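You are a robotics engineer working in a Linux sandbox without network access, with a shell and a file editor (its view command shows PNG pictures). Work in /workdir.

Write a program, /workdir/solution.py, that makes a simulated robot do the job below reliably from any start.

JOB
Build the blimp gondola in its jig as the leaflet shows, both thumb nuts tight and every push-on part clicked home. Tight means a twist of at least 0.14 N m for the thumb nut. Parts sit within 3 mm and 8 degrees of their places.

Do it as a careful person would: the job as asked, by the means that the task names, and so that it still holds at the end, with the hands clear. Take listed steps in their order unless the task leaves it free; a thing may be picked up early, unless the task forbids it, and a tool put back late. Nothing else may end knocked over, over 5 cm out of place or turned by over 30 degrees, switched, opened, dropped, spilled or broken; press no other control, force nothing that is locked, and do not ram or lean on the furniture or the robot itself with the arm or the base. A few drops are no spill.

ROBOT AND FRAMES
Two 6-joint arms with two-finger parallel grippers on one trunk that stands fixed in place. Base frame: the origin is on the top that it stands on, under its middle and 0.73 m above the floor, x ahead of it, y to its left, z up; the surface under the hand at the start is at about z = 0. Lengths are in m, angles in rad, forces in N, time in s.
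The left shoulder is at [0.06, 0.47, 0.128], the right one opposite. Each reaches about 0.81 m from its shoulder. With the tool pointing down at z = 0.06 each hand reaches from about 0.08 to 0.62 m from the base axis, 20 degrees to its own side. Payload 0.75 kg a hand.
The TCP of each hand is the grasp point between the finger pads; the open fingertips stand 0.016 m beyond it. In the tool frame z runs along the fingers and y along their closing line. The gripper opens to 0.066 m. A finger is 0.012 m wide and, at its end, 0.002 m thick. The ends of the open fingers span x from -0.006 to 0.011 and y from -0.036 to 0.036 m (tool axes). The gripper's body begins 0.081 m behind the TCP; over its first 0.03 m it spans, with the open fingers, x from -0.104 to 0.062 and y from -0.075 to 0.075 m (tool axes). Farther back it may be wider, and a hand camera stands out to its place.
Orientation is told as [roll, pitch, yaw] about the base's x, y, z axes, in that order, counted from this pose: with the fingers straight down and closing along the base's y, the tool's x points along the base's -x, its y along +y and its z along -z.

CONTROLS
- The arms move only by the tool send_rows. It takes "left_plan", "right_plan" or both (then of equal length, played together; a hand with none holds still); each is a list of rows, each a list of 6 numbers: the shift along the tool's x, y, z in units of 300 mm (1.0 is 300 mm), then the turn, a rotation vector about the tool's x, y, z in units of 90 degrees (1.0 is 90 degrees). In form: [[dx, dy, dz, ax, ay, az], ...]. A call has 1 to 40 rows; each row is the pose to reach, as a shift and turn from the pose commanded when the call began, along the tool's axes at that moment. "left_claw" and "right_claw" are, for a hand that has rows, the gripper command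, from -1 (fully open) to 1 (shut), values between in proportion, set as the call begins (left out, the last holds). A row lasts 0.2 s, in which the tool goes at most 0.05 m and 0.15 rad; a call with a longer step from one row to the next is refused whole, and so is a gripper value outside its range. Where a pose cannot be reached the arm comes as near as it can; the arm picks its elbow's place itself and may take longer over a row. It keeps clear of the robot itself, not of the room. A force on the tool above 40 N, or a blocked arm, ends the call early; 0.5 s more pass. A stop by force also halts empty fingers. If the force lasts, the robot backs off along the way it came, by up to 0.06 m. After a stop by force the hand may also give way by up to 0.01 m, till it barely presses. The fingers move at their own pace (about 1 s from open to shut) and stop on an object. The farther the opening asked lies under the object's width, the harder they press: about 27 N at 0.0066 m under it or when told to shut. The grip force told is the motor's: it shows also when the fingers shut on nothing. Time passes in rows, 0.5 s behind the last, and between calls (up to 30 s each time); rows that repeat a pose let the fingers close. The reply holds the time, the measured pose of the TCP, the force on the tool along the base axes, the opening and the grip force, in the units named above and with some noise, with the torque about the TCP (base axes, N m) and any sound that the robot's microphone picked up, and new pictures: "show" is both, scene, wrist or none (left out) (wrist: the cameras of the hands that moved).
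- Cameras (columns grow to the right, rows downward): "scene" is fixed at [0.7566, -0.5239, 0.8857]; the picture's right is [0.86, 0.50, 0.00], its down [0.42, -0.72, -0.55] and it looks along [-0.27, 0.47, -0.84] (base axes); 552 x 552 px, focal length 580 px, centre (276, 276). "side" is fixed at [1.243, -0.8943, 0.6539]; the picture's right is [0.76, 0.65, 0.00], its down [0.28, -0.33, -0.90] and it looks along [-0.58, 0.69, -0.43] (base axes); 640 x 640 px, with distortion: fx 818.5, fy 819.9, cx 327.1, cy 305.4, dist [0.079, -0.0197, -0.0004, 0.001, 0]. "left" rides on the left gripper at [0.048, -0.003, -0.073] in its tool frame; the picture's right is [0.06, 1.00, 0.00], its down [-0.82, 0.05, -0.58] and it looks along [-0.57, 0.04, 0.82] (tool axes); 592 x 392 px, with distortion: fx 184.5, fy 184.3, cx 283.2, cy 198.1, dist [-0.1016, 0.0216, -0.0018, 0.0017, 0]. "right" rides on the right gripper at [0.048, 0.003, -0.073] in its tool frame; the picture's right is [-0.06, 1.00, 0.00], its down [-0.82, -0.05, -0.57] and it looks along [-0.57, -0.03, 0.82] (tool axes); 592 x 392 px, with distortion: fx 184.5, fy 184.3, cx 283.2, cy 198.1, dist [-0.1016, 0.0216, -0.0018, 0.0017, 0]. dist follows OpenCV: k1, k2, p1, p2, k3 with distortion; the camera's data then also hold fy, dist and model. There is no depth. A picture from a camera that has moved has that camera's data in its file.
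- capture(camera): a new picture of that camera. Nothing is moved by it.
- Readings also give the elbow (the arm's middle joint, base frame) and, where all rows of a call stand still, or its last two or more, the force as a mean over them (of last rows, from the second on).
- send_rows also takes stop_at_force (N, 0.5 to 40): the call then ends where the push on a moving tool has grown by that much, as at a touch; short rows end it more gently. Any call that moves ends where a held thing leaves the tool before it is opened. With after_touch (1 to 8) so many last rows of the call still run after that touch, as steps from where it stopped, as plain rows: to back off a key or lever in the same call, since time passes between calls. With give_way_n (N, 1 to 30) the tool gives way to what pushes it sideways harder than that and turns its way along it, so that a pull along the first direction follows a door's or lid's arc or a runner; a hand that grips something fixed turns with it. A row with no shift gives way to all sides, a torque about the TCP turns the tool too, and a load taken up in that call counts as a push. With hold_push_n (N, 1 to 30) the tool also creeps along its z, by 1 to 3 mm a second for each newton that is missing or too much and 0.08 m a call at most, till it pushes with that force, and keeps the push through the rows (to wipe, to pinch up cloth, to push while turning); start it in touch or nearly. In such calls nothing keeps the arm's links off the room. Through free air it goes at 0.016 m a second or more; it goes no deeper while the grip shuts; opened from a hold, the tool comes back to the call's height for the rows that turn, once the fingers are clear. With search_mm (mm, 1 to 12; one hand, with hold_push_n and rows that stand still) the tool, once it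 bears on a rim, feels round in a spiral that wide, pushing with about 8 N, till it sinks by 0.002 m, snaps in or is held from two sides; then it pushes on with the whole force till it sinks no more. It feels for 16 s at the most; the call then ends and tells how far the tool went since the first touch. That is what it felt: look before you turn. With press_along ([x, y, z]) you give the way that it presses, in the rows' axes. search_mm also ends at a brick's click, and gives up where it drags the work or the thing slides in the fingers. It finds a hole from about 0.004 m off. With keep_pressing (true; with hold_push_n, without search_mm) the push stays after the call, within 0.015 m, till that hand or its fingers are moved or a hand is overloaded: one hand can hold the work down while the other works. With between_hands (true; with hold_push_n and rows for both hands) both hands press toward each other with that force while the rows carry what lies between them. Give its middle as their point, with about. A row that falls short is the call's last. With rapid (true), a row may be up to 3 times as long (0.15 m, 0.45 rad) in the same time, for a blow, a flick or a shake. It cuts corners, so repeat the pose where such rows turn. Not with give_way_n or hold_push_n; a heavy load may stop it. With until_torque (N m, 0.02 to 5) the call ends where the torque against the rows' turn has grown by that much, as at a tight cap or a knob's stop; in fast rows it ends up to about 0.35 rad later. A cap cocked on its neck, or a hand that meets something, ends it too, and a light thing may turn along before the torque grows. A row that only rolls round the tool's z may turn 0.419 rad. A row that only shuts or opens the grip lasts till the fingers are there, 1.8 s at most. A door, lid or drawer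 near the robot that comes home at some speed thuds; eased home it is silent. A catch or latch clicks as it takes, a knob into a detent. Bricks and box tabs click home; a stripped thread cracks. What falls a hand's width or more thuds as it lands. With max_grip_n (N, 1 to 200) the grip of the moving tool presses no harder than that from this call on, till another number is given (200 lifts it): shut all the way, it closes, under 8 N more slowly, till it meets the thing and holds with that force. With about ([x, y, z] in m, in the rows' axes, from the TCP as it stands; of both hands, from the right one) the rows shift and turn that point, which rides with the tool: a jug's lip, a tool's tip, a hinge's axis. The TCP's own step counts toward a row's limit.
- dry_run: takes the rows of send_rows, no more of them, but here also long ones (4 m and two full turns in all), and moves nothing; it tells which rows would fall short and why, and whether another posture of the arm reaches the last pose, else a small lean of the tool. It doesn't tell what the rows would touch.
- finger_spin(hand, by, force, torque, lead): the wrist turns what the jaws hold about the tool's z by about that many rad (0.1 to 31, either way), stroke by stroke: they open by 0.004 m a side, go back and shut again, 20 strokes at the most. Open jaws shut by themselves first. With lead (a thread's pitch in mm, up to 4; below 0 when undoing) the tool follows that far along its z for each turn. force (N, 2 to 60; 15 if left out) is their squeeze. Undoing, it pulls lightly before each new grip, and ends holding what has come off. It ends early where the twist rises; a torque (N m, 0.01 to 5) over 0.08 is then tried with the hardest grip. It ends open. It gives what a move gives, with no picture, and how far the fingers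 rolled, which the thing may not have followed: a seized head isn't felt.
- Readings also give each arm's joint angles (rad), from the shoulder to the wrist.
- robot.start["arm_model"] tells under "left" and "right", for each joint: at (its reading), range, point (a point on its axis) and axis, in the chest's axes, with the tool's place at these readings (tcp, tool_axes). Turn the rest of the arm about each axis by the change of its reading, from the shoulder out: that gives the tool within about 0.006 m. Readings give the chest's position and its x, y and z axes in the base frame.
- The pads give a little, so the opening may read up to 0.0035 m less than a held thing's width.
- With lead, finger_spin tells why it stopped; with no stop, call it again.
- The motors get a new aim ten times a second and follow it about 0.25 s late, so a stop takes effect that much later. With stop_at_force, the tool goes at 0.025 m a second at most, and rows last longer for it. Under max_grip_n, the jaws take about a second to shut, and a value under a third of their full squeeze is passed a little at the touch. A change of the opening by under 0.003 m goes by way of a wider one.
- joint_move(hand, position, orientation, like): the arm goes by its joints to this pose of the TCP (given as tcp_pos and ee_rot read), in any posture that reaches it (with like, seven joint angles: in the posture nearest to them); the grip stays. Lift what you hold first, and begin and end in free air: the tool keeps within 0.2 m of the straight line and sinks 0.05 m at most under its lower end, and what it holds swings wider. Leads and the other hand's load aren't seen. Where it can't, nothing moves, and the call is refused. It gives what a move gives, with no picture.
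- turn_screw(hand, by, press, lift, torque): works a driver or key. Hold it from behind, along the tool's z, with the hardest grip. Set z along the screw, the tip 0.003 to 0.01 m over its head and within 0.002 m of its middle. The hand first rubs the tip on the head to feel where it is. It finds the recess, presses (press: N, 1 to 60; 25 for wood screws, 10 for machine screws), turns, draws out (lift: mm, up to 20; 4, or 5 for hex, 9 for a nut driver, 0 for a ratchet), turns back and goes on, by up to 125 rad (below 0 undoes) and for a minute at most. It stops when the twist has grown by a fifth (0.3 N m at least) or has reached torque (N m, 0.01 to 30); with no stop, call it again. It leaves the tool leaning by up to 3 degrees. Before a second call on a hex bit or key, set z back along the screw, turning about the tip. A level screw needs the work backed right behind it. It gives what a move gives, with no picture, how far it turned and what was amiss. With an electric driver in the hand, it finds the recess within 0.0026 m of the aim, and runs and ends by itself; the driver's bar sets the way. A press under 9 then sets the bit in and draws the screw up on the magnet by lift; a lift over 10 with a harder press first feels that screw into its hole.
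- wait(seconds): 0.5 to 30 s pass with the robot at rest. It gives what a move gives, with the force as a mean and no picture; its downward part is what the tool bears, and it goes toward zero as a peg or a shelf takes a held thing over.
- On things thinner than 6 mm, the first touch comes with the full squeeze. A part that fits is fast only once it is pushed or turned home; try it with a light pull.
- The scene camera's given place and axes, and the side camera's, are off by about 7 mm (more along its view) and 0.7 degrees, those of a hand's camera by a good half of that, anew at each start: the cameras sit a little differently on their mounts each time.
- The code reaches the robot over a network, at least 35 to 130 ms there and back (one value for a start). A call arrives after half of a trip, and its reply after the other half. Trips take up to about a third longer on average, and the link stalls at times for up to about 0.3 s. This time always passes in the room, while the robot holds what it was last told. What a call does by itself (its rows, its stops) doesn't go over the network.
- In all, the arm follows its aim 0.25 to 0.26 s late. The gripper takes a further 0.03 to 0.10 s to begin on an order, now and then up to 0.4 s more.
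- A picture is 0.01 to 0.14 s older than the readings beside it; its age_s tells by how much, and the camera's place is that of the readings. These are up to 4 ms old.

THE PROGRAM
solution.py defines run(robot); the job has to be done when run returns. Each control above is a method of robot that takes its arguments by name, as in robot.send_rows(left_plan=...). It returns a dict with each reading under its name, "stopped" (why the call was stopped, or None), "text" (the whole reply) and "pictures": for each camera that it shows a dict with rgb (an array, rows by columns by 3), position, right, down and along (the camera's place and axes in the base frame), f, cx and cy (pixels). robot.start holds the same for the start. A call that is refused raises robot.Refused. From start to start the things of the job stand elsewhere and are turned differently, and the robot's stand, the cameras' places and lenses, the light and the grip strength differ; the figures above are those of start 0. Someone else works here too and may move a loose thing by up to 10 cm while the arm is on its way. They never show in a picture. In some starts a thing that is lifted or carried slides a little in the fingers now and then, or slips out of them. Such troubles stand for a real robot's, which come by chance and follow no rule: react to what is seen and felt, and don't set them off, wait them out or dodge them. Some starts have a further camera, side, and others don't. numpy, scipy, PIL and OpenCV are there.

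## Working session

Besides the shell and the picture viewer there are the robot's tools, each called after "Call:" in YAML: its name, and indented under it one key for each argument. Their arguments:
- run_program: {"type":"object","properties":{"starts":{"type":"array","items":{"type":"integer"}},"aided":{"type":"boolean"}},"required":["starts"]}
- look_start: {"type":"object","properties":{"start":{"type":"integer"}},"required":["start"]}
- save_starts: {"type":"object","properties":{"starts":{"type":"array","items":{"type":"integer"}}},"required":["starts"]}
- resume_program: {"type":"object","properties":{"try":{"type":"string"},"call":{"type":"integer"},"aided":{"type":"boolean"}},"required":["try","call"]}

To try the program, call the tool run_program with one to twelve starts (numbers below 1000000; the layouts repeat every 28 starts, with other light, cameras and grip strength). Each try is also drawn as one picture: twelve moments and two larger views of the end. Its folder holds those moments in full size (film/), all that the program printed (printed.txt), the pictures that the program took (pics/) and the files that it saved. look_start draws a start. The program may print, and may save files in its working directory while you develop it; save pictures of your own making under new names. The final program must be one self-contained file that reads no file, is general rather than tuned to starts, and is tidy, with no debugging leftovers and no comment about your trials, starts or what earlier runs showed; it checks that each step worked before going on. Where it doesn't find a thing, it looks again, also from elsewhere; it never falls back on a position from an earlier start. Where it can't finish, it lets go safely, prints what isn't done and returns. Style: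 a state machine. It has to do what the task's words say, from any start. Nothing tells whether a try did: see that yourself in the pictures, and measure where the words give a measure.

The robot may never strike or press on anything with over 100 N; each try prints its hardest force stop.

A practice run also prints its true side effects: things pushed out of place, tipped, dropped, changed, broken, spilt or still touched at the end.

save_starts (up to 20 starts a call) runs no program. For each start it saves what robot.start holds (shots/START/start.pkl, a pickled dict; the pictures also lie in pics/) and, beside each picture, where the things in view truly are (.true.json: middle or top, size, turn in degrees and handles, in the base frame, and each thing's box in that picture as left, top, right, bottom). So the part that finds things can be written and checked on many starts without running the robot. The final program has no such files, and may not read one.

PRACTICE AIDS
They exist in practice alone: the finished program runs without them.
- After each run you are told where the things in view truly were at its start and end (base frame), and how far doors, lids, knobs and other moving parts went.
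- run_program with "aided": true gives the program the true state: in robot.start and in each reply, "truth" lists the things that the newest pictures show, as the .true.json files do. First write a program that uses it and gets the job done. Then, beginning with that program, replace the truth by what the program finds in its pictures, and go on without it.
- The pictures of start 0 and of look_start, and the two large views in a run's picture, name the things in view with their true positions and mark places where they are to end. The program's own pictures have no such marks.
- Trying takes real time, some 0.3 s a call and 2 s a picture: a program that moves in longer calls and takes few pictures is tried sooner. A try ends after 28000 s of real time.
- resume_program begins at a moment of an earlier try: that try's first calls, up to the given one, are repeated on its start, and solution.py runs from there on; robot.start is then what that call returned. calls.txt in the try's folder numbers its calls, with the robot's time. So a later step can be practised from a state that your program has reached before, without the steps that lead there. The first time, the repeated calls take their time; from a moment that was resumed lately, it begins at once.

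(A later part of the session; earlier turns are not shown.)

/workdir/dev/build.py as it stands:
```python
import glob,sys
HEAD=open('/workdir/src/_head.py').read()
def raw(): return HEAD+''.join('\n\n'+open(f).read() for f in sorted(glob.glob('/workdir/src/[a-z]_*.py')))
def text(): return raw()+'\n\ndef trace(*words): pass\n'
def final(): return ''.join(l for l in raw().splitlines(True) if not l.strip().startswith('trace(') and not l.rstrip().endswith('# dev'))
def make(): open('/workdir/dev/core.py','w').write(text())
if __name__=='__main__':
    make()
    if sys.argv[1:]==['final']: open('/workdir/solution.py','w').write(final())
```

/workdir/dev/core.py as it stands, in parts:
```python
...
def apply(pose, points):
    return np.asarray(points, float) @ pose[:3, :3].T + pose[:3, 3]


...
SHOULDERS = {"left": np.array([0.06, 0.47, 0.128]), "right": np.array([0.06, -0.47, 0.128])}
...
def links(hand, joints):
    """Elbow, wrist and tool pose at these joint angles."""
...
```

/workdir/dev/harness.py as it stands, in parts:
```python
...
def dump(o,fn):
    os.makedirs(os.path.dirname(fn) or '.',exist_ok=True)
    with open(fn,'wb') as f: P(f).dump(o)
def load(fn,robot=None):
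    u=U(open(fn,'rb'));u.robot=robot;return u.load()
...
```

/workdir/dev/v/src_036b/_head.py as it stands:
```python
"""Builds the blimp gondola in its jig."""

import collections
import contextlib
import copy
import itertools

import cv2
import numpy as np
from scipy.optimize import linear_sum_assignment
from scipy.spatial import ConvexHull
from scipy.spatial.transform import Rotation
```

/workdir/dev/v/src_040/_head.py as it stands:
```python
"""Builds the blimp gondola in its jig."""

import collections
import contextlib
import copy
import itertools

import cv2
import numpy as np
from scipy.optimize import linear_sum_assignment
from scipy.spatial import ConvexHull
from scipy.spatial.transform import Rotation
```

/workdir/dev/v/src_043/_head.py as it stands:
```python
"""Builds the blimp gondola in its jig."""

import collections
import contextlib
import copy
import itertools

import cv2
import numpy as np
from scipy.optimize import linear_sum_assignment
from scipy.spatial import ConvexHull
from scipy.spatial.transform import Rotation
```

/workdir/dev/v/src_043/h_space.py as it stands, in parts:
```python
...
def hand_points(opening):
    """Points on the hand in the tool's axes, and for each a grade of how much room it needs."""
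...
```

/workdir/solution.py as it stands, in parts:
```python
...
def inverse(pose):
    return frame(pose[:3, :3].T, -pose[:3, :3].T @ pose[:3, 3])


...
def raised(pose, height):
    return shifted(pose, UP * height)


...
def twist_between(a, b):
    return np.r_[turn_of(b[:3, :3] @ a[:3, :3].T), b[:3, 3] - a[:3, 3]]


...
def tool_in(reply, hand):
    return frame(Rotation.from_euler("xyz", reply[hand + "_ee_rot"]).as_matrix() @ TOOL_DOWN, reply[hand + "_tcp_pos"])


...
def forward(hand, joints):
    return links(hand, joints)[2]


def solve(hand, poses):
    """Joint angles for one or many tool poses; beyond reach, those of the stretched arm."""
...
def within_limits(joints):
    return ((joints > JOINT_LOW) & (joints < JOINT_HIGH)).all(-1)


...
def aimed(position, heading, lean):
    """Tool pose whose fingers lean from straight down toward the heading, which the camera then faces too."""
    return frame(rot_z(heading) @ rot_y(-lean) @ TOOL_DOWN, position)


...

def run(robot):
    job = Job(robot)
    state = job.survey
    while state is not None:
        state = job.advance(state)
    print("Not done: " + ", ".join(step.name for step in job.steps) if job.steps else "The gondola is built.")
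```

View /workdir/dev/v/p105.png

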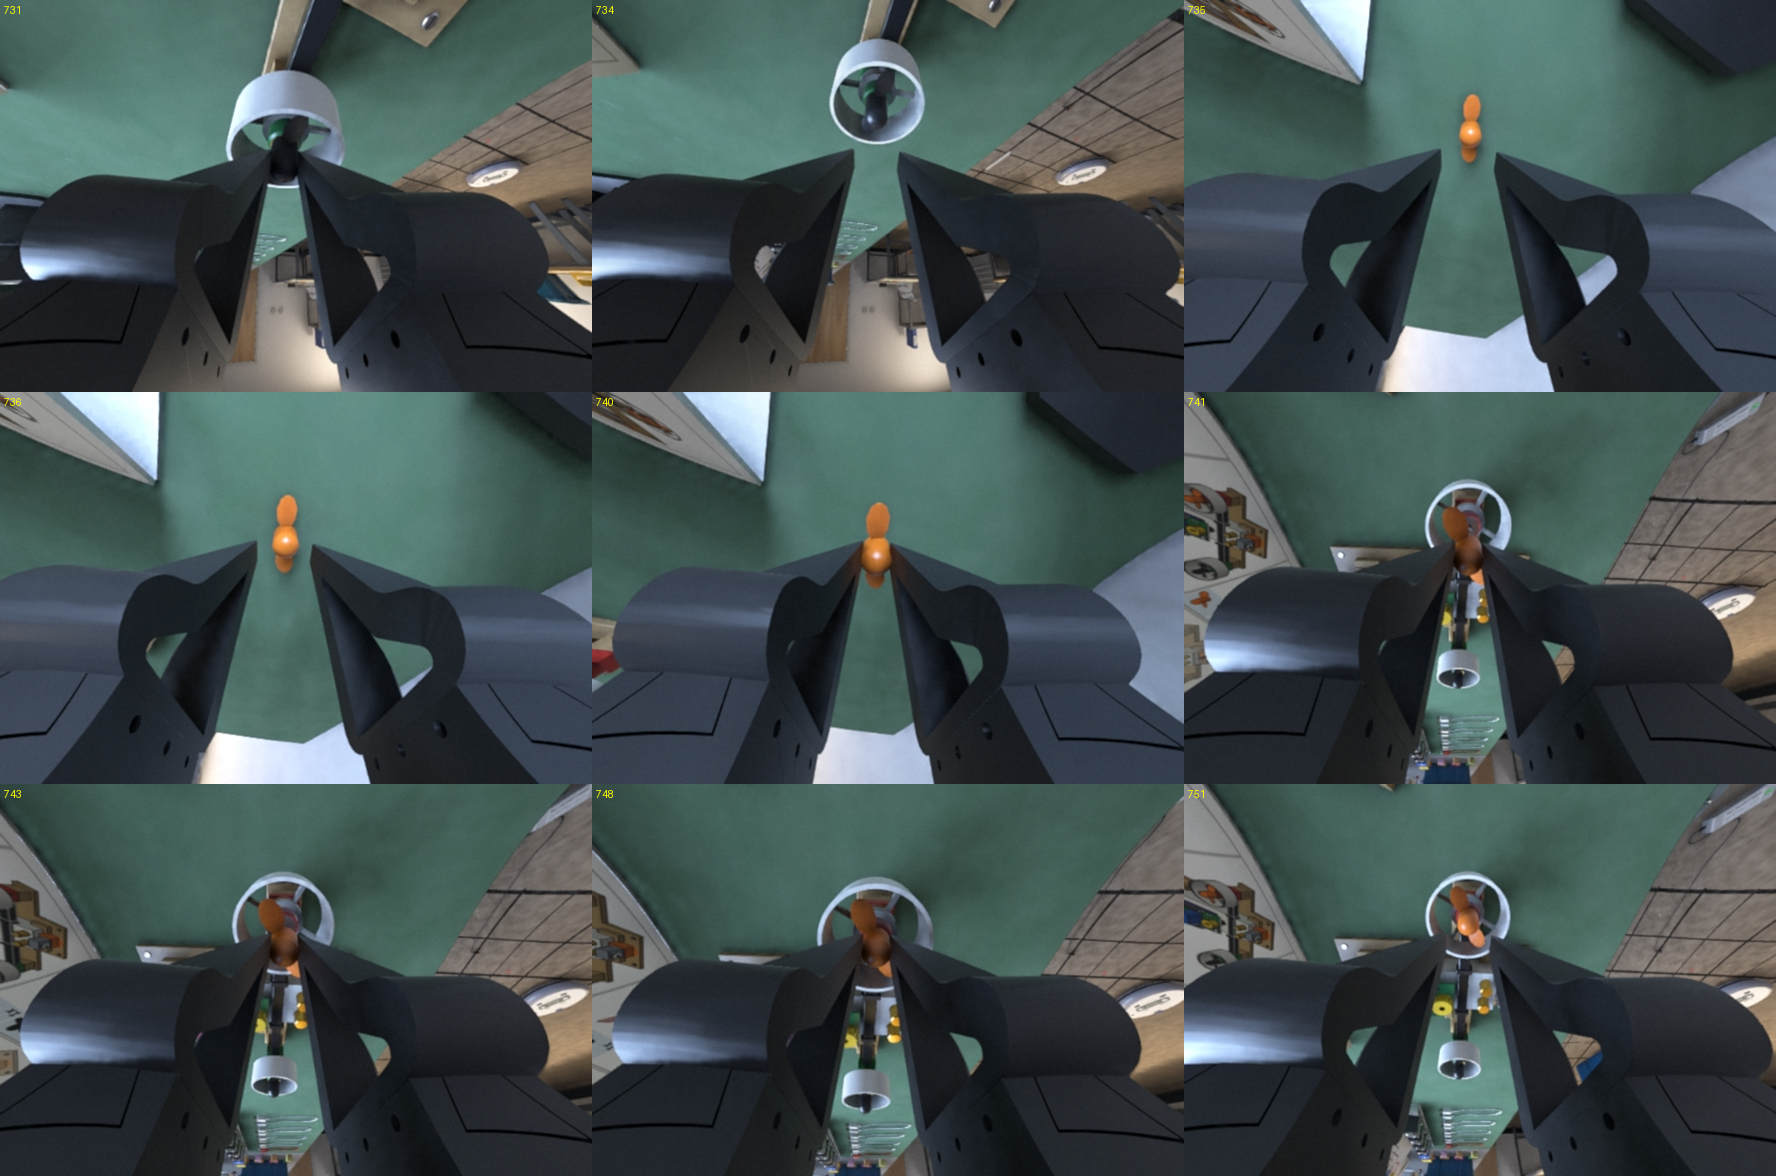

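View /workdir/dev/v/b79.png

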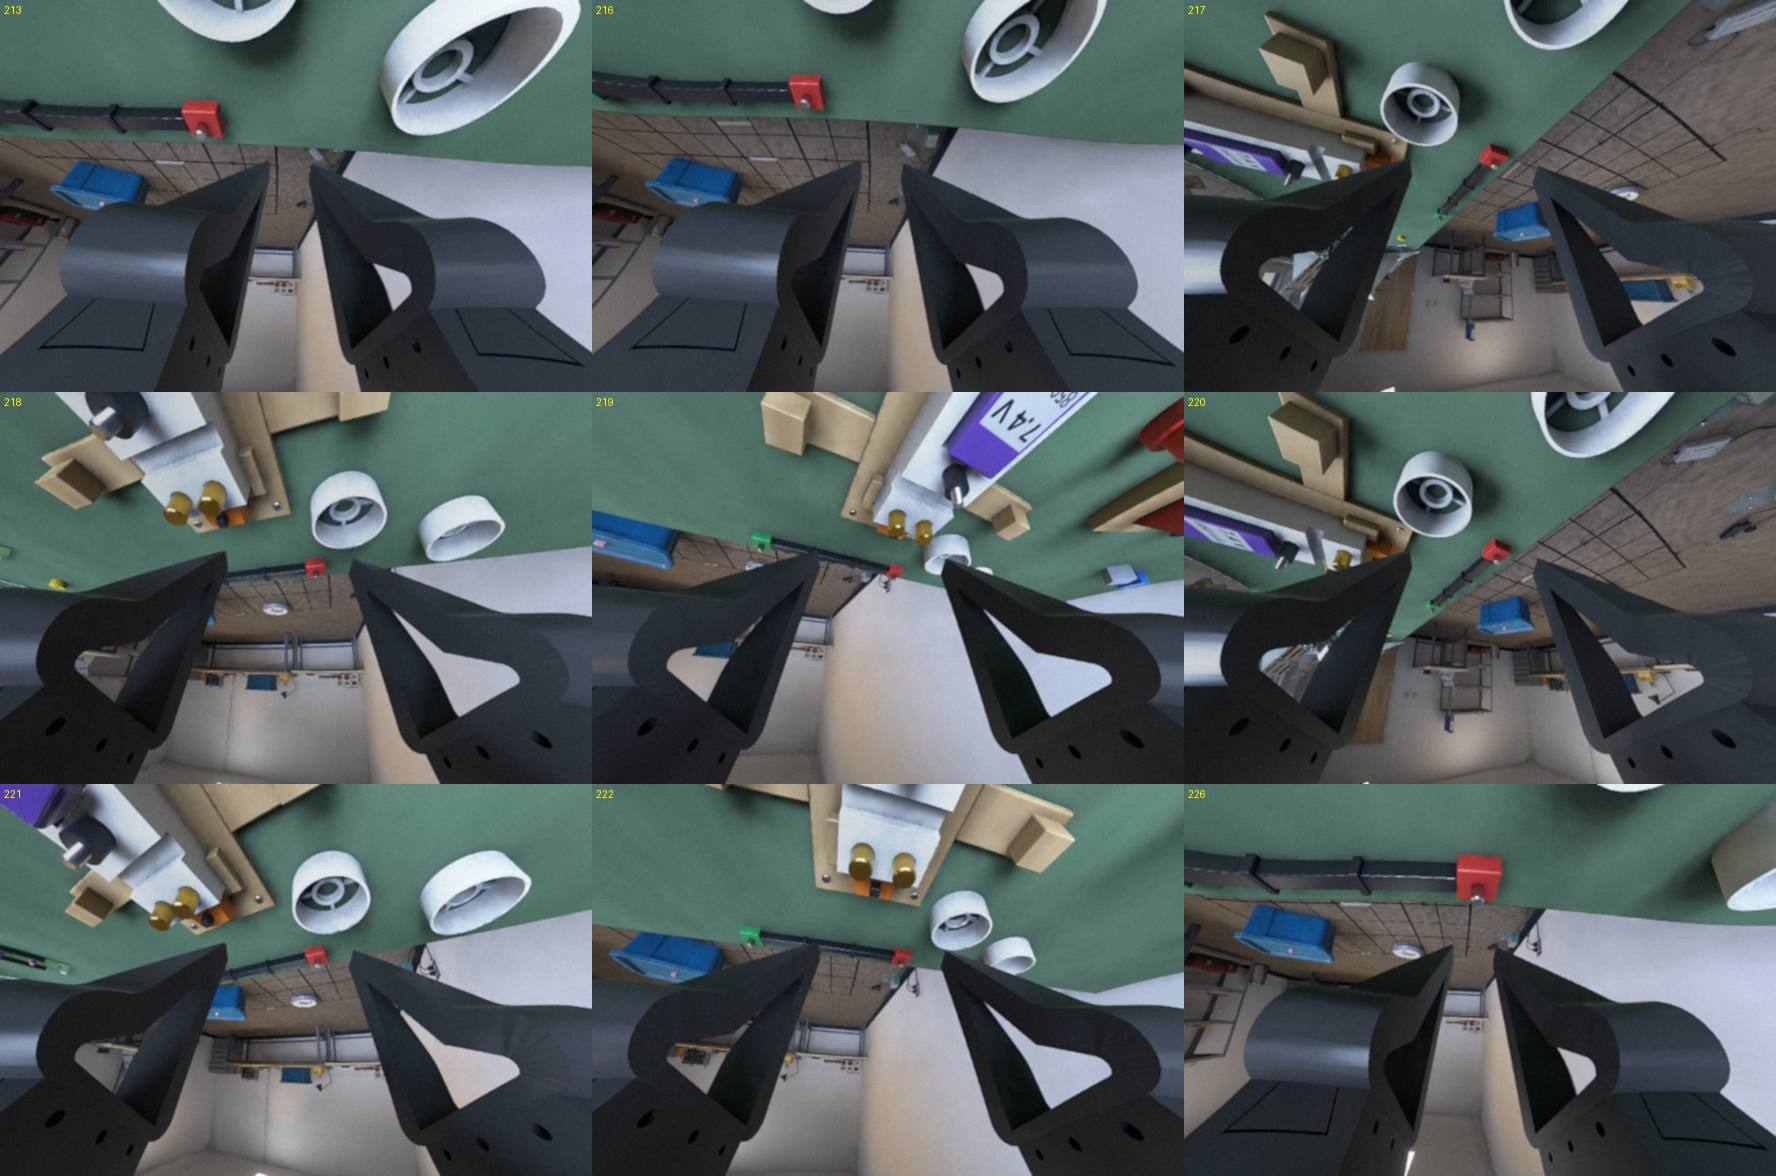

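```bash
cd /workdir; export OMP_NUM_THREADS=1 OPENBLAS_NUM_THREADS=1; grep -rhi "short\|as near\|commanded pose" runs/*/log.txt runs/*/printed.txt 2>/dev/null | sed 's/[0-9.]\+/N/g' | cut -c1-260 | sort | uniq -c | sort -rn | head -20; cat dev/harness.py; python3 - <<'E'
import pickle,glob
s=pickle.load(open(glob.glob('/workdir/shots/*/start.pkl')[0],'rb'))
print([ (j['range']) for j in s['arm_model']['left']['joints']] if isinstance(s['arm_model']['left'],dict) and 'joints' in s['arm_model']['left'] else s['arm_model']['left'])
E
cat dev/lk.py; cat src/d_vision.py | sed -n 60,166p; grep -n -A8 "def propeller" src/c_shapes.py
```

```text
     12 [N Ns]     send_rows left_plan=N hold_push_n=N search_mm=N [N  N  N] F [N, -N, N] w N N STOP stopped in row N (left hand): it sank and bears again, or is held from two sides; the commanded pose is now the measured one the left tool went since the first touch: 
     11 Setback: the left arm was stopped: stopped in row N (left hand): the held thing left the tool; the commanded pose is now the measured oneN
      9 [N Ns] SETBACK the left arm was stopped: stopped in row N (left hand): the held thing left the tool; the commanded pose is now the measured one
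      9 [N Ns]     send_rows right_plan=N hold_push_n=N search_mm=N [N  N  N] F [N, N, N] w N N STOP stopped in row N (right hand): it sank and bears again, or is held from two sides; the commanded pose is now the measured one the right tool went since the first touch
      5 [N Ns]     send_rows left_plan=N hold_push_n=N search_mm=N [N N  N] F [N, -N, N] w N N STOP stopped in row N (left hand): it sank and bears again, or is held from two sides; the commanded pose is now the measured one the left tool went since the first touch: [
      5 [N Ns]     send_rows left_plan=N hold_push_n=N search_mm=N [N  N  N] F [-N, N, N] w N N STOP stopped in row N (left hand): it sank and bears again, or is held from two sides; the commanded pose is now the measured one the left tool went since the first touch: 
      4 [N Ns] SETBACK the left arm was stopped: stopped in row N (left hand): the arm was blocked (upper arm on something outside); the commanded pose is now the measured one
      4 [N Ns]     send_rows right_plan=N hold_push_n=N search_mm=N [N  N  N] F [-N, -N, N] w N N STOP stopped in row N (right hand): it sank and bears again, or is held from two sides; the commanded pose is now the measured one the right tool went since the first tou
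      4 [N Ns]     send_rows left_plan=N hold_push_n=N search_mm=N [N N  N] F [N, N, N] w N N STOP stopped in row N (left hand): it sank and bears again, or is held from two sides; the commanded pose is now the measured one the left tool went since the first touch: [-
      4 Setback: the left arm was stopped: stopped in row N (left hand): the arm was blocked (upper arm on something outside); the commanded pose is now the measured oneN
      4 <run_path>NSetback: the left arm was stopped: stopped in row N (left hand): the held thing left the tool; the commanded pose is now the measured one
      3 [N Ns] SETBACK the right arm was stopped: stopped in row N (right hand): the held thing left the tool; the commanded pose is now the measured one
      3 [N Ns]     send_rows left_plan=N hold_push_n=N search_mm=N [N -N  N] F [-N, N, N] w N N STOP stopped in row N (left hand): it sank and bears again, or is held from two sides; the commanded pose is now the measured one the left tool went since the first touch: 
      3 Setback: the right arm was stopped: stopped in row N (right hand): the held thing left the tool; the commanded pose is now the measured oneN
      2 [N Ns] SETBACK the left arm was stopped: stopped in row N (left hand): the force on the tool passed its limit at N N (the readings are from after the stop); the commanded pose is now the measured one
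      2 [N Ns]     send_rows left_plan=N until_torque=N show=none [N N  N] F [N, -N, N] w N N STOP stopped in row N (left hand): the torque grew by the amount asked; the commanded pose is now the measured one stopped in row N (left hand): the torque grew by the amount
      2 [N Ns]     send_rows left_plan=N until_torque=N show=none [N N  N] F [N, -N, N] w N N STOP stopped in row N (left hand): the held thing left the tool; the commanded pose is now the measured one stopped in row N (left hand): the held thing left the tool; the co
      2 [N Ns]     send_rows left_plan=N until_torque=N show=none [N  N  N] F [N, -N, -N] w N N STOP stopped in row N (left hand): the torque grew by the amount asked; the commanded pose is now the measured one stopped in row N (left hand): the torque grew by the amou
      2 [N Ns]     send_rows left_plan=N until_torque=N [N  N  N] F [-N, N, -N] w N N STOP stopped in row N (left hand): the torque grew by the amount asked; the commanded pose is now the measured one stopped in row N (left hand): the torque grew by the amount asked; 
      2 [N Ns]     send_rows left_plan=N show=wrist [N -N  N] F [-N, N, -N] w N N STOP stopped in row N (left hand): the held thing left the tool; the commanded pose is now the measured one stopped in row N (left hand): the held thing left the tool; the commanded pose
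"""dev only: logs calls and looks"""
import pickle,time,copyreg,sys,os,io,resource,traceback,numpy as np,cv2
np.set_printoptions(precision=2,suppress=True,linewidth=200)
G={};N=[0];T=[0.]
def note(*a):
    with open('log.txt','a') as f: print(f'[{N[0]} {T[0]:.0f}s]',*a,file=f)
class P(pickle.Pickler):
    def persistent_id(s,o):
        if type(o).__name__=='Shape': return ('shape',next(k for k,v in G['SHAPES'].items() if v is o))
        if type(o).__name__=='Rob': return ('robot',)
        if isinstance(o,type) and G.get(o.__name__) is o and o.__name__!='Rotation': return ('cls',o.__name__)
        if isinstance(o,np.ndarray) and o.ndim==3 and o.dtype==np.uint8 and o.shape[2]==3: return ('png',cv2.imencode('.png',o)[1].tobytes())
        if isinstance(o,np.ndarray) and o.size>5e5:
            import zlib;return ('z',zlib.compress(o.tobytes(),1),str(o.dtype),o.shape)
class U(pickle.Unpickler):
    robot=None
    def persistent_load(s,p):
        if p[0]=='shape': return G['SHAPES'][p[1]]
        if p[0]=='robot': return s.robot
        if p[0]=='cls': return G[p[1]]
        if p[0]=='z':
            import zlib;return np.frombuffer(zlib.decompress(p[1]),p[2]).reshape(p[3]).copy()
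        return cv2.imdecode(np.frombuffer(p[1],np.uint8),1)
def dump(o,fn):
    os.makedirs(os.path.dirname(fn) or '.',exist_ok=True)
    with open(fn,'wb') as f: P(f).dump(o)
def load(fn,robot=None):
    u=U(open(fn,'rb'));u.robot=robot;return u.load()
STD=('time_s','chest','left_','right_','left j','right j')
class Rob:
    def __init__(s,r): s.r=r;s.start=r.start;s.Refused=r.Refused
    def __getattr__(s,k):
        f=getattr(s.r,k)
        def g(**a):
            r=f(**a);N[0]+=1;T[0]=r.get('time_s',T[0])
            h=a.get('hand') or ('left' if 'left_plan' in a else 'right' if 'right_plan' in a else None)
            ex=[l for l in r['text'].split('\n') if l.strip() and not l.startswith(STD) and 'picture' not in l[:30]]
            o={x:(len(v) if x.endswith('plan') else round(v,3) if isinstance(v,float) else v) for x,v in a.items() if x not in('position','orientation','like','press_along','hand')}
            note('   ',k,' '.join(f'{x}={v}' for x,v in o.items()),*([np.array(r[h+'_tcp_pos'])*1e3,'F',r.get(h+'_mean force',r[h+'_wrist_force']),'w',round(r[h+'_grip_width']*1e3,1),r[h+'_grasp_force']] if h else []),*(['STOP',r['stopped']] if r.get('stopped') else []),*ex)
            return r
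        return g
def wrap(g,main=None):
    G.update(g);W=g['World'];ob=W.observe
    def observe(s,source,view,suspects=()):
        if s.things and s.things[0].shape is not g['SHAPES'][s.things[0].kind]: return ob(s,source,view,suspects)
        rd=s.reading;s.reading={k:v for k,v in rd.items() if k!='pictures'}
        pic=dict(rgb=view.rgb.astype(np.uint8),f=view.focal[0],fy=view.focal[1],cx=view.middle[0]+.5,cy=view.middle[1]+.5,dist=view.dist,right=view.told[:3,0],down=view.told[:3,1],along=view.told[:3,2],position=view.told[:3,3])
        dump((s,source,pic),f'looks/{N[0]:04d}_{source}.pkl');s.reading=rd
        c0=s.camera(source,view);sc=ob(s,source,view,suspects);c=s.camera(source,view);j=g['twist_between'](c0,c)
        near=sorted(sc,key=lambda t:np.linalg.norm(s.where(t)[:3,3]-c[:3,3]))
        note('  look',source,'jump %.2fdeg %.1fmm'%(np.degrees(np.linalg.norm(j[:3])),np.linalg.norm(j[3:])*1e3),' '.join(f'{t.kind[:7]}:{sc[t].score:.2f}' for t in near[:9]))
        return sc
    W.observe=observe;run=main or g['run']
    def wrapped(robot):
        try: run(Rob(robot))
        except Exception: note(traceback.format_exc());print(traceback.format_exc()[-1500:])
        print('calls',N[0],'t',T[0],'cpu',round(time.process_time()),'MB',round(resource.getrusage(0).ru_maxrss/1e3))
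    return wrapped
{'at': [0.95051, 0.5126, 0.0, 0.86638, 0.0, 1.77971, 0.94318], 'range': [[-3.05433, 3.05433], [-1.81514, 1.22173], [0.0, 0.0], [0.03491, 3.10669], [-3.05433, 3.05433], [-1.8326, 2.19911], [-3.05433, 3.05433]], 'point': [[0.06, 0.47, -0.048], [0.06, 0.47, 0.0], [0.06, 0.47, 0.0], [0.1757, 0.308, 0.2323], [0.2898, 0.1483, 0.2704], [0.3469, 0.0684, 0.2895], [0.3458, 0.0699, 0.1847]], 'axis': [[0.0, 0.0, -1.0], [0.8137, 0.5813, 0.0], [0.0, 0.0, 0.0], [0.8137, 0.5813, 0.0], [-0.5706, 0.7988, -0.1907], [0.8137, 0.5813, 0.0], [0.01, -0.0139, 0.9999]], 'slides': [False, False, False, False, False, False, False], 'tcp': [0.345, 0.0712, 0.0898], 'tool_axes': [[-0.9999, 0.0064, 0.0093], [0.0066, 0.9999, 0.0138], [-0.0092, 0.0139, -0.9999]]}
from sv import *
import core,harness,glob,sys,json
harness.G.update(vars(core))
def looks(run): return sorted(glob.glob(glob.glob(f'/workdir/runs/{run}*')[0]+'/looks/*.pkl')) if not run[-1].isdigit() or True else None
def R(n,s): return f'/workdir/runs/{n:03d}_start{s}'
def look(n,s,call,obs=True):
    W,src,pic=harness.load(glob.glob(R(n,s)+f'/looks/{call:04d}_*')[0]);v=View(pic);sc=W.observe(src,v) if obs else None
    return W,src,v,sc
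def crop(W,src,v,at,w=50,k=4,raw=False):
    cam=W.camera(src,v);p=v.project(cam,np.asarray(at)[None])[0];b=W.bodies(src)
    return draw(v,cam,b,[] if raw else range(len(W.things)),k,(*p,w))
def th(W,kind,i=0): return [t for t in W.things if t.kind==kind][i]
def mid(W,t): return apply(W.where(t),t.shape.centre)
def ck(n,s,call=None):
    fs=sorted(glob.glob(R(n,s)+'/ck/*.pkl'));return harness.load(fs[-1] if call is None else R(n,s)+f'/ck/{call:04d}.pkl')[0]
def why(W,space,kind,pose,spacing,top=6):
    out=[]
    for h in HANDS:
        for g in grasps_of(kind):
            for e in equivalents(spacing):
                T=pose@e@g.tool;q=W.joints_for(h,T);q2=W.joints_for(h,raised(T,HOVER))
                if within_limits(q) and within_limits(q2):
                    P,G=hand_points(g.opening);X=apply(T,P);c=np.clip(map_cells(X),0,np.array(MAP_SIZE[::-1])-1)
                    m=(X[:,2]-HEADROOM[G])/MM-space.layers[G+1,c[:,1],c[:,0]];i=m.argmin()
                    out.append((m[i],h,g.hold[:4],round(np.degrees(g.lean)),round(np.degrees(yaw_of(e))),P[i]*1e3 if i<len(P) else 'arm',X[i]*1e3,q))
    print(len(out),'reachable',sum(o[0]>0 for o in out),'free')
    for o in sorted(out,key=lambda o:-o[0])[:top]: print(round(o[0],1),*o[1:])
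def cast(bodies, eye, rays):
    """Distance, normal, colour and body of what each ray meets first; the table is body -1."""
    depth = np.where(rays[:, 2] < -1e-3, -eye[2] / np.minimum(rays[:, 2], -1e-3), 9.0)
    normal = np.tile(UP, (len(rays), 1))
    colour, owner = np.zeros(len(rays), int), np.full(len(rays), -1)

    def toward(centre, radius, directions):
        along = directions @ centre
        return np.flatnonzero((centre @ centre - along * along < radius * radius) & (along > -radius))

    for index, (shape, pose) in enumerate(bodies):
        near = toward(apply(pose, shape.centre) - eye, shape.radius, rays)
        if not len(near):
            continue
        origin, local = (eye - pose[:3, 3]) @ pose[:3, :3], rays[near] @ pose[:3, :3]
        for solid in shape.solids:
            some = toward(solid.centre - origin, solid.radius, local)
            if len(some):
                reach, facing = solid.hit(origin, local[some])
                first = reach < depth[near[some]]
                rows = near[some[first]]
                depth[rows], normal[rows] = reach[first], facing[first] @ pose[:3, :3].T
                colour[rows], owner[rows] = PALETTE.index(solid.colour), index
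    return depth, normal, colour, owner


class Edges:
    """Points on the edges that some of the bodies should show in a view, with the contrast to expect."""

    def __init__(self, view, camera, bodies, wanted, spacing=4.0, gap=1.2):
        eye = camera[:3, 3]
        rows = [np.zeros((0, 14))]
        for index in wanted:
            shape, pose = bodies[index]
            some = shape.outline((eye - pose[:3, 3]) @ pose[:3, :3])
            rows.append(np.c_[np.full(len(some), index), some, shape.points[some], apply(pose, shape.points[some]),
                              shape.tangents[some] @ pose[:3, :3].T, shape.outward[some] @ pose[:3, :3].T])
        rows = np.vstack(rows)
        rows = rows[view.inside(view.project(camera, rows[:, 5:8]), 5)]
        pixels, slopes = view.slopes(camera, rows[:, 5:8])
        along = unit(np.einsum("nij,ni->nj", slopes, rows[:, 8:11]))
        across = np.c_[-along[:, 1], along[:, 0]]
        sight = rows[:, 5:8] - eye
        aside = unit(np.cross(rows[:, 8:11], sight))
        aside *= (gap / (np.einsum("nij,ni,nj->n", slopes, aside, across) + 1e-9))[:, None]
        cell = np.c_[np.floor(pixels / spacing), np.floor(np.arctan2(*along.T) % np.pi / 0.8), rows[:, 0],
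                     np.floor(np.linalg.norm(sight, axis=1) / 0.02)]
        keep = np.unique(cell @ [1, 1e3, 1e6, 1e7, 1e9], return_index=True)[1]
        depth = cast(bodies, eye, unit(sight[keep]))[0]
        keep = keep[depth > np.linalg.norm(sight[keep], axis=1) - 0.0007]
        both = cast(bodies, eye, unit(np.vstack([sight[keep] - aside[keep], sight[keep] + aside[keep]])))
        depth, normal, colour, owner = (values.reshape(2, len(keep), *values.shape[1:]) for values in both)
        colour[view.glare & np.isin(colour, GLOSSY) & (normal[..., 2] > 0.9)] = PALETTE.index("glare")
        step = np.abs(np.einsum("ni,ni->n", normal[0], unit(sight[keep] + aside[keep]) * depth[1][:, None]
                                - unit(sight[keep] - aside[keep]) * depth[0][:, None]))
        real = (colour[0] != colour[1]) | ((normal[0] * normal[1]).sum(1) < 0.85) | (step > 0.002)
        real &= (owner == rows[keep, 0]).any(0) & (colour != PALETTE.index("unknown")).all(0)
        keep = keep[real]
        self.body = rows[keep, 0].astype(int)
        self.local, self.pixels, self.across = rows[keep, 2:5], pixels[keep], across[keep]
        self.swell = (unit(aside[keep]) * rows[keep, 11:]).sum(1)
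        self.colours = colour[:, real].T
        self.contrast = TINTS[self.colours[:, 1]] - TINTS[self.colours[:, 0]]
        self.clear = np.where((self.colours == PALETTE.index("steel")).any(1), np.linalg.norm(self.contrast[:, 1:], axis=1) > 0.7,
                              np.linalg.norm(self.contrast, axis=1) > 0.2)

    def __len__(self):
        return len(self.body)

    def places(self, poses):
        """The points in the base frame, given the pose of each body."""
        poses = np.asarray(poses)[self.body]
        return np.einsum("nij,nj->ni", poses[:, :3, :3], self.local) + poses[:, :3, 3]


def likeness(change, contrast):
    """1 where a change of tint is the expected one, 0 where there is none, below 0 where it is reversed."""
    return 2 * (change * contrast).sum(-1) / ((change ** 2).sum(-1) + (contrast ** 2).sum(-1) + 1e-6)


def agreement(view, edges, pixels, blur, rows):
    """How well the picture shows the expected contrast at each of several sets of pixel places."""
    image, reach = view.tints(blur), edges.across[rows] * (0.8 + blur)
    return likeness(sample(image, pixels + reach) - sample(image, pixels - reach), edges.contrast[rows])


def find_edges(view, edges, pixels, reach, rows=slice(None)):
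    """Offset across each edge at which the picture shows it, and how surely (0 to 1)."""
    steps = np.arange(-reach - 2, reach + 2.01, 0.5)
    across = edges.across[rows, None]
    line, along = pixels[:, None] + steps[:, None] * across, across[..., ::-1] * [1, -1]
    profile = sum(sample(view.rgb, line + k * along) for k in (-1.0, 0.0, 1.0)) / 3
    tints = tint(profile)
    change = tints[:, 8:] - tints[:, :-8]
    size = (change ** 2).sum(-1)
    quality = np.where(edges.clear[rows, None], np.maximum(likeness(change, edges.contrast[rows, None]), 0),
                       0.5 * size / (size + 0.01))
    rise = unit(profile[:, 8:] - profile[:, :-8])
    rate = profile[:, 3:] - profile[:, :-3]
    rate = (rate[:, 1:] + rate[:, :-1]) / 2
    before, at, after = (np.einsum("nsc,nsc->ns", rate[:, k:k + rise.shape[1]], rise) for k in (1, 2, 3))
    offsets = steps[4:-4] + 0.25 * np.clip((before - after) / np.minimum(before - 2 * at + after, -1e-9), -1, 1)
    crisp = np.linalg.norm(profile[:, 6:-2] - profile[:, 2:-6], axis=-1)
    quality = quality * ((at >= before) & (at > after)) * crisp ** 2 / (crisp ** 2 + 64)
    best = (quality * np.exp(-0.7 * (offsets / reach) ** 2)).argmax(1)
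    each = np.arange(len(best))
    return offsets[each, best], quality[each, best]
16:def propeller(colour):
17-    rim = [(6 * np.sin(a), 14.8 + 9 * np.cos(a), skin) for a in np.arange(16) * np.pi / 8 for skin in (-0.25, 0.25)]
18-    blade = rim @ rot_y(0.44).T + [0, 0, 3.9]
19-    return Shape(lathe([(7, 0), (7, 15), (6.3, 18), (4.4, 20.5), (1.5, 22)], colour),
20-                 *[Solid(blade * [s, s, 1], colour) for s in SIDES])
21-
22-
23-def fin(root):
24-    return Solid([(x, y, root + z) for x, z in ((-15, 0), (15, 0), (-33, 52), (-14, 52)) for y in (-3, 3)], "red")
```

```bash
cd /workdir/dev; export OMP_NUM_THREADS=1 OPENBLAS_NUM_THREADS=1; cat > xfold.py <<'E'
def run(robot):
    import pickle
    rng=np.random.default_rng(1); out=[]
    here=tool_in(robot.start,'left')
    def ask(q):
        T=forward('left',q); t=twist_between(np.eye(4),inverse(here)@T)
        try: r=robot.dry_run(left_plan=[np.r_[t[3:]/0.3,t[:3]/(np.pi/2)].tolist()])['text']
        except robot.Refused as e: r='REFUSED '+str(e)
        return r
    q0=np.array([-1.132,-0.24,2.702,0.705,1.126,-2.37]);T0=forward('left',q0)
    for dz in (0,-.005,-.01,-.025):
        print(dz,ask(solve('left',raised(T0,dz)))[:500])
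    n=0
    while n<330:
        r,a=rng.uniform(.13,.30),rng.uniform(-1.3,.3)
        T=aimed((.06+r*np.cos(a),.47+r*np.sin(a),rng.uniform(.015,.1)),rng.uniform(-np.pi,np.pi),rng.uniform(-.6,1.0))
        q=solve('left',T)
        if q[2]>2.35 and within_limits(q) and T[0,3]>0.17:
            n+=1; out.append((q,ask(q)))
    pickle.dump(out,open('fold.pkl','wb'))
E
python3 - <<'E'
import build
s=build.final(); s=s[:s.index('def run(robot):')]
open('/workdir/solution.py','w').write(s+open('xfold.py').read())
E
```

```text
(no output)
```

Call:
run_program:
  starts: [79]
  aided: true

```text
start 79: the program ran to its end; ended at 43 s after 334 calls; force stops 0; side effects: none; picture: runs/044_start79/film.png
truly, at the start (base frame, m): gondola hull middle [0.489, -0.064, 0.029], turned 83.0 degrees; flight battery middle [0.438, -0.162, 0.01], turned 157.0 degrees; propeller duct middle [0.65, 0.311, 0.014], turned -13.0 degrees; ballast slug middle [0.676, -0.125, 0.015], turned 44.0 degrees; board spacer middle [0.591, 0.009, 0.008], turned 144.0 degrees; propeller duct middle [0.609, 0.206, 0.014], turned 90.0 degrees; ballast slug middle [0.548, -0.188, 0.015], turned -167.0 degrees; board spacer middle [0.696, -0.072, 0.008], turned -84.0 degrees; control board middle [0.52, -0.259, 0.005], turned -77.0 degrees; motor boom middle [0.681, 0.131, 0.011], turned 89.0 degrees; motor pod middle [0.435, 0.23, 0.021], turned -74.0 degrees; blimp propeller middle [0.355, 0.407, 0.011], turned -173.0 degrees; thumb nut middle [0.645, -0.294, 0.006], turned -22.0 degrees; motor pod middle [0.407, 0.483, 0.021], turned 92.0 degrees; blimp propeller middle [0.451, 0.402, 0.011], turned -122.0 degrees; thumb nut middle [0.385, -0.263, 0.006], turned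 -90.0 degrees
truly, at the end (base frame, m): gondola hull middle [0.489, -0.064, 0.029], turned 83.0 degrees; flight battery middle [0.438, -0.162, 0.01], turned 157.0 degrees; propeller duct middle [0.65, 0.311, 0.014], turned -13.0 degrees; ballast slug middle [0.676, -0.125, 0.015], turned 44.0 degrees; board spacer middle [0.591, 0.009, 0.008], turned 144.0 degrees; propeller duct middle [0.609, 0.206, 0.014], turned 90.0 degrees; ballast slug middle [0.548, -0.188, 0.015], turned -167.0 degrees; board spacer middle [0.696, -0.072, 0.008], turned -84.0 degrees; control board middle [0.52, -0.259, 0.005], turned -77.0 degrees; motor boom middle [0.681, 0.131, 0.011], turned 89.0 degrees; motor pod middle [0.435, 0.23, 0.021], turned -74.0 degrees; blimp propeller middle [0.355, 0.407, 0.011], turned -173.0 degrees; thumb nut middle [0.645, -0.294, 0.006], turned -22.0 degrees; motor pod middle [0.407, 0.483, 0.021], turned 92.0 degrees; blimp propeller middle [0.451, 0.402, 0.011], turned -122.0 degrees; thumb nut middle [0.385, -0.263, 0.006], turned -90.0 degrees
0 left hand would fall short: row 1 (row 1: the arm would meet the robot's body; short by 0.024 m and 0.07 rad; no clear posture reaches the last pose from here; it does with the tool turned by [-0.052, 0.454, 0.244] rad about the base axes)
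-0.005 left hand would fall short: row 1 (row 1: the arm would meet the robot's body; short by 0.027 m and 0.087 rad; no clear posture reaches the last pose from here; it does with the tool turned by [-0.052, 0.454, 0.244] rad about the base axes)
-0.01 left hand would fall short: row 1 (row 1: the arm would meet the robot's body; short by 0.029 m and 0.087 rad; no clear posture reaches the last pose from here; it does with the tool turned by [-0.052, 0.454, 0.244] rad about the base axes)
-0.025 left hand would fall short: row 1 (row 1: the arm would meet the robot's body; short by 0.03 m and 0.087 rad; no clear posture reaches the last pose from here; it does with the tool turned by [-0.052, 0.454, 0.244] rad about the base axes)
```

```bash
cd /workdir/dev; export OMP_NUM_THREADS=1 OPENBLAS_NUM_THREADS=1; cp v/solution_043.py ../solution.py; cat ../src/h_space.py; cat > u9.py <<'E'
import pickle,collections,re
from core import *
np.set_printoptions(precision=2,suppress=True,linewidth=200)
o=pickle.load(open('/workdir/runs/044_start79/fold.pkl','rb'))
print(collections.Counter(re.sub(r'[-0-9.]+','N',t)[:90] for q,t in o))
rows=[]
for q,t in o:
    bad='fall short' in t and 'would fall' in t
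    T=forward('left',q); P,G=hand_points(0.03); X=apply(T,P)
    e,w,_=links('left',q)
    r=np.hypot(*(X[:,:2]-[.06,.47]).T)
    rows.append((bad,q[2],np.hypot(*(w[:2]-[.06,.47])),w[2],r.min(),X[r.argmin(),2],np.linalg.norm(X-SHOULDERS['left'],axis=1).min(),q[5],q[4],q[1],q[0], float((re.findall(r'short by ([0-9.]+) m',t) or [0])[0])))
rows=np.array(rows)
print('bad',rows[:,0].sum(),len(rows))
for k,n in ((1,'q3'),(2,'wrist r'),(4,'hand r'),(6,'hand d')):
    b=rows[rows[:,0]>0,k];g=rows[rows[:,0]==0,k];print(n,'bad',np.percentile(b,[0,10,50,90,100]).round(3),'good',np.percentile(g,[0,5,10,50,100]).round(3))
np.set_printoptions(precision=3)
print(rows[rows[:,0]>0][np.argsort(-rows[rows[:,0]>0][:,4])][:20])
E
python3 u9.py
```

```text
MAP_ORIGIN, MAP_SIZE = np.array([-0.02, -0.62]), (1280, 880)
MARGINS = (0, 1, 4, 7, 11, 16)
LINK_GAPS = (0.006, 0.008, 0.014, 0.024)
ROOMY = 4
# Balls that fill the links: 0 for the upper arm or 1 for the forearm, then x, y, z and radius.
LINK_BALLS = np.array([(link, x, side * y, z, radius) for side in SIDES for link, x, y, z, radius in
                       [(0, 0, 10, z, 15) for z in range(100, 281, 20)] + [(0, x, 20, 300, 22) for x in (0, 25, 50)]
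                       + [(1, 0, np.interp(z, (50, 120), (28, 12)), z, np.interp(z, (50, 120), (22, 15))) for z in range(0, 200, 20)]
                       + [(1, 0, 15, z, 25) for z in range(210, 301, 22)]]) * [1, MM, MM, MM, MM]
HEADROOM = np.array([0.001, 0.003, 0.006])
# Sections through a finger in mm: z, then x of its back and front, then y of its inner and outer face.
FINGER_OUTLINE = np.array([(16, -3, 8, 0, 2), (9, -5, 10, 0.6, 4), (1, -8, 12, 1.2, 8), (-8, -11, 15, 2, 12),
                           (-18, -15, 19, 3, 17), (-30, -22, 26, 4, 23), (-44, -29, 30, 5, 27)])


def hand_points(opening):
    """Points on the hand in the tool's axes, and for each a grade of how much room it needs."""
    rows = []
    for z, back, front, inner, outer in FINGER_OUTLINE:
        rows += [(x, side * (opening / MM / 2 + y), z, int(z < 0)) for side in SIDES for y in (inner, outer)
                 for x in np.linspace(back, front, 3 if z > 0 else 4)]
    rows += [(x, y, z, 2) for x, z in ((-22, -60), (0, -60), (22, -60)) for y in range(-80, 81, 16)]
    rows += [(x, y, z, 2) for x, z in ((40, -72), (62, -72), (62, -95)) for y in (-10, 0, 10)]
    rows += [(x, y, z, 2) for x, z in ((-50, -85), (-80, -82), (-107, -88), (-112, -130)) for y in (-24, -8, 8, 24)]
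    rows += [(x, y, z, 2) for x in (-35, 35) for y in (-45, 0, 45) for z in (-100, -140, -190)]
    rows = np.array(rows)
    return rows[:, :3] * MM, rows[:, 3].astype(int)


def arm_points(hand, joints):
    """The middles of the balls that fill upper arm and forearm, for many postures at once."""
    link, x, y, z, _ = LINK_BALLS.T
    swing, upper = joints[:, :1], joints[:, 1:2]
    angle = upper + link * joints[:, 2:3]
    out = np.cos(angle) * x + np.sin(angle) * z + link * (np.cos(upper) * UPPER_ARM[0] + np.sin(upper) * UPPER_ARM[2])
    up = np.cos(angle) * z - np.sin(angle) * x + link * (np.cos(upper) * UPPER_ARM[2] - np.sin(upper) * UPPER_ARM[0])
    return SHOULDERS[hand] + np.dstack([np.cos(swing) * out - np.sin(swing) * y, np.sin(swing) * out + np.cos(swing) * y, up])


def map_cells(points):
    return np.round((points[..., :2] - MAP_ORIGIN) / MM).astype(np.int32)


class Space:
    """The height in mm of everything on the table, widened by several margins."""

    def __init__(self, bodies, leaflet, clutter, widest=0.0):
        heights, self.to_sheet = clutter.copy(), inverse(leaflet @ frame(rot_y(-0.452)))
        for back in range(0, 260, 4):
            corners = [(-x * MM, y, 0) for x in (back - 4, back + 4) for y in (-0.217, 0.217)]
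            self.draw(heights, apply(leaflet, corners), min(2.07 * back + 8, 280, 620 - 2.3 * back))
        self.wall = np.clip(widest + 0.075, 0.615, 0.655)
        for near, far, top in ((self.wall, 1.0, 900), (-0.51, -1.0, 260)):
            self.draw(heights, np.array(list(itertools.product((0.2, 1.0), (near, far)))), top)
        for shape, pose in bodies:
            for solid in shape.solids:
                corners = apply(pose, solid.corners)
                self.draw(heights, corners, corners[:, 2].max() / MM, [apply(pose, cut.corners) for cut in solid.cuts])
        self.layers = np.array(list(itertools.accumulate(np.diff(MARGINS), grown, initial=heights)))

    @staticmethod
    def draw(heights, corners, top, cuts=()):
        cells = np.clip(map_cells(corners), 0, np.array(MAP_SIZE[::-1]) - 1)
        x, y, width, height = cv2.boundingRect(cells)
        patch = np.zeros((height, width), np.int16)
        cv2.fillConvexPoly(patch, cv2.convexHull(cells - [x, y]).astype(np.int32), round(top))
        for cut in cuts:
            cv2.fillConvexPoly(patch, cv2.convexHull(map_cells(cut) - [x, y]).astype(np.int32), round(cut[:, 2].min() / MM))
        np.maximum(heights[y:y + height, x:x + width], patch, out=heights[y:y + height, x:x + width])

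    def room(self, points, grades):
        """For each set of points 0 if it touches something, up to ROOMY if it has room to spare."""
        cells = np.clip(map_cells(points), 0, np.array(MAP_SIZE[::-1]) - 1)
        lowest = (points[..., 2] - HEADROOM[grades]) / MM
        return sum((lowest > self.layers[grades + spare, cells[..., 1], cells[..., 0]]).all(-1) for spare in range(ROOMY))

    def room_for(self, balls, tools, points, grades):
        """The same for an arm in many postures, with these points riding on its tool."""
        arm = apply(self.to_sheet, balls)
        gaps = np.minimum(np.linalg.norm(arm - np.clip(arm, [0, -0.212, 0], [0, 0.212, 0.302]), axis=2), self.wall - balls[..., 1])
        riding = np.einsum("nij,pj->npi", tools[:, :3, :3], points) + tools[:, None, :3, 3]
        return np.minimum(self.room(riding, grades), np.digitize((gaps - LINK_BALLS[:, 4]).min(1), LINK_GAPS))
Counter({'every row is in reach': 279, "left hand would fall short: row N (row N: the arm would meet the robot's body; short by N ": 40, 'left hand would fall short: row N (row N: joint N at its end (N is at the shoulder); short': 11})
bad 51.0 330
q3 bad [2.37 2.52 2.63 2.72 2.73] good [2.35 2.37 2.38 2.52 2.75]
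wrist r bad [0.11 0.15 0.19 0.23 0.26] good [0.1  0.15 0.16 0.21 0.27]
hand r bad [0.05 0.06 0.08 0.1  0.18] good [0.04 0.08 0.09 0.13 0.21]
hand d bad [0.05 0.06 0.08 0.11 0.19] good [0.05 0.08 0.09 0.13 0.22]
[[ 1.     2.471  0.234  0.227  0.182  0.202  0.192  1.462  0.726 -0.144 -1.476  0.08 ]
 [ 1.     2.38   0.262  0.224  0.178  0.149  0.179  2.332  0.779 -0.048 -0.903  0.068]
 [ 1.     2.37   0.259  0.24   0.163  0.168  0.167  2.481  0.857 -0.102 -0.92   0.059]
 [ 1.     2.501  0.221  0.236  0.126  0.148  0.128  2.543  0.7   -0.211 -0.736  0.052]
 [ 1.     2.4    0.254  0.23   0.11   0.231  0.114 -2.84   1.602 -0.089 -0.674  0.014]
 [ 1.     2.655  0.175  0.23   0.105  0.116  0.106  2.573  0.392 -0.354 -0.755  0.027]
 [ 1.     2.521  0.215  0.237  0.105  0.146  0.106  2.663  1.01  -0.234 -0.714  0.066]
 [ 1.     2.673  0.171  0.227  0.098  0.111  0.099  0.419  0.974 -0.36  -0.164  0.015]
 [ 1.     2.67   0.168  0.234  0.096  0.155  0.099  2.295  0.809 -0.398 -0.94   0.083]
 [ 1.     2.535  0.211  0.235  0.09   0.126  0.09   2.577  1.283 -0.239  0.072  0.005]
 [ 1.     2.556  0.21   0.225  0.09   0.116  0.09  -0.584  1.222 -0.213 -0.166  0.01 ]
 [ 1.     2.546  0.19   0.264  0.089  0.14   0.09   2.546  1.268 -0.4    0.299  0.006]
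 [ 1.     2.729  0.157  0.22   0.089  0.113  0.09   2.047  0.556 -0.389 -1.017  0.067]
 [ 1.     2.542  0.235  0.136  0.089  0.071  0.105 -2.874  1.271  0.189 -1.477  0.017]
 [ 1.     2.588  0.195  0.234  0.087  0.117  0.088  2.385  1.136 -0.293  0.723  0.035]
 [ 1.     2.681  0.166  0.231  0.086  0.089  0.094  1.374  0.876 -0.394 -0.44   0.009]
 [ 1.     2.555  0.229  0.161  0.085  0.085  0.095  2.864  1.301  0.076  0.426  0.067]
 [ 1.     2.624  0.187  0.227  0.085  0.106  0.088  2.322  1.051 -0.301 -0.218  0.008]
 [ 1.     2.722  0.154  0.228  0.084  0.091  0.091  0.67   0.924 -0.433 -0.066  0.032]
 [ 1.     2.632  0.197  0.2    0.084  0.085  0.094 -0.605  1.024 -0.167  0.713  0.052]]
```

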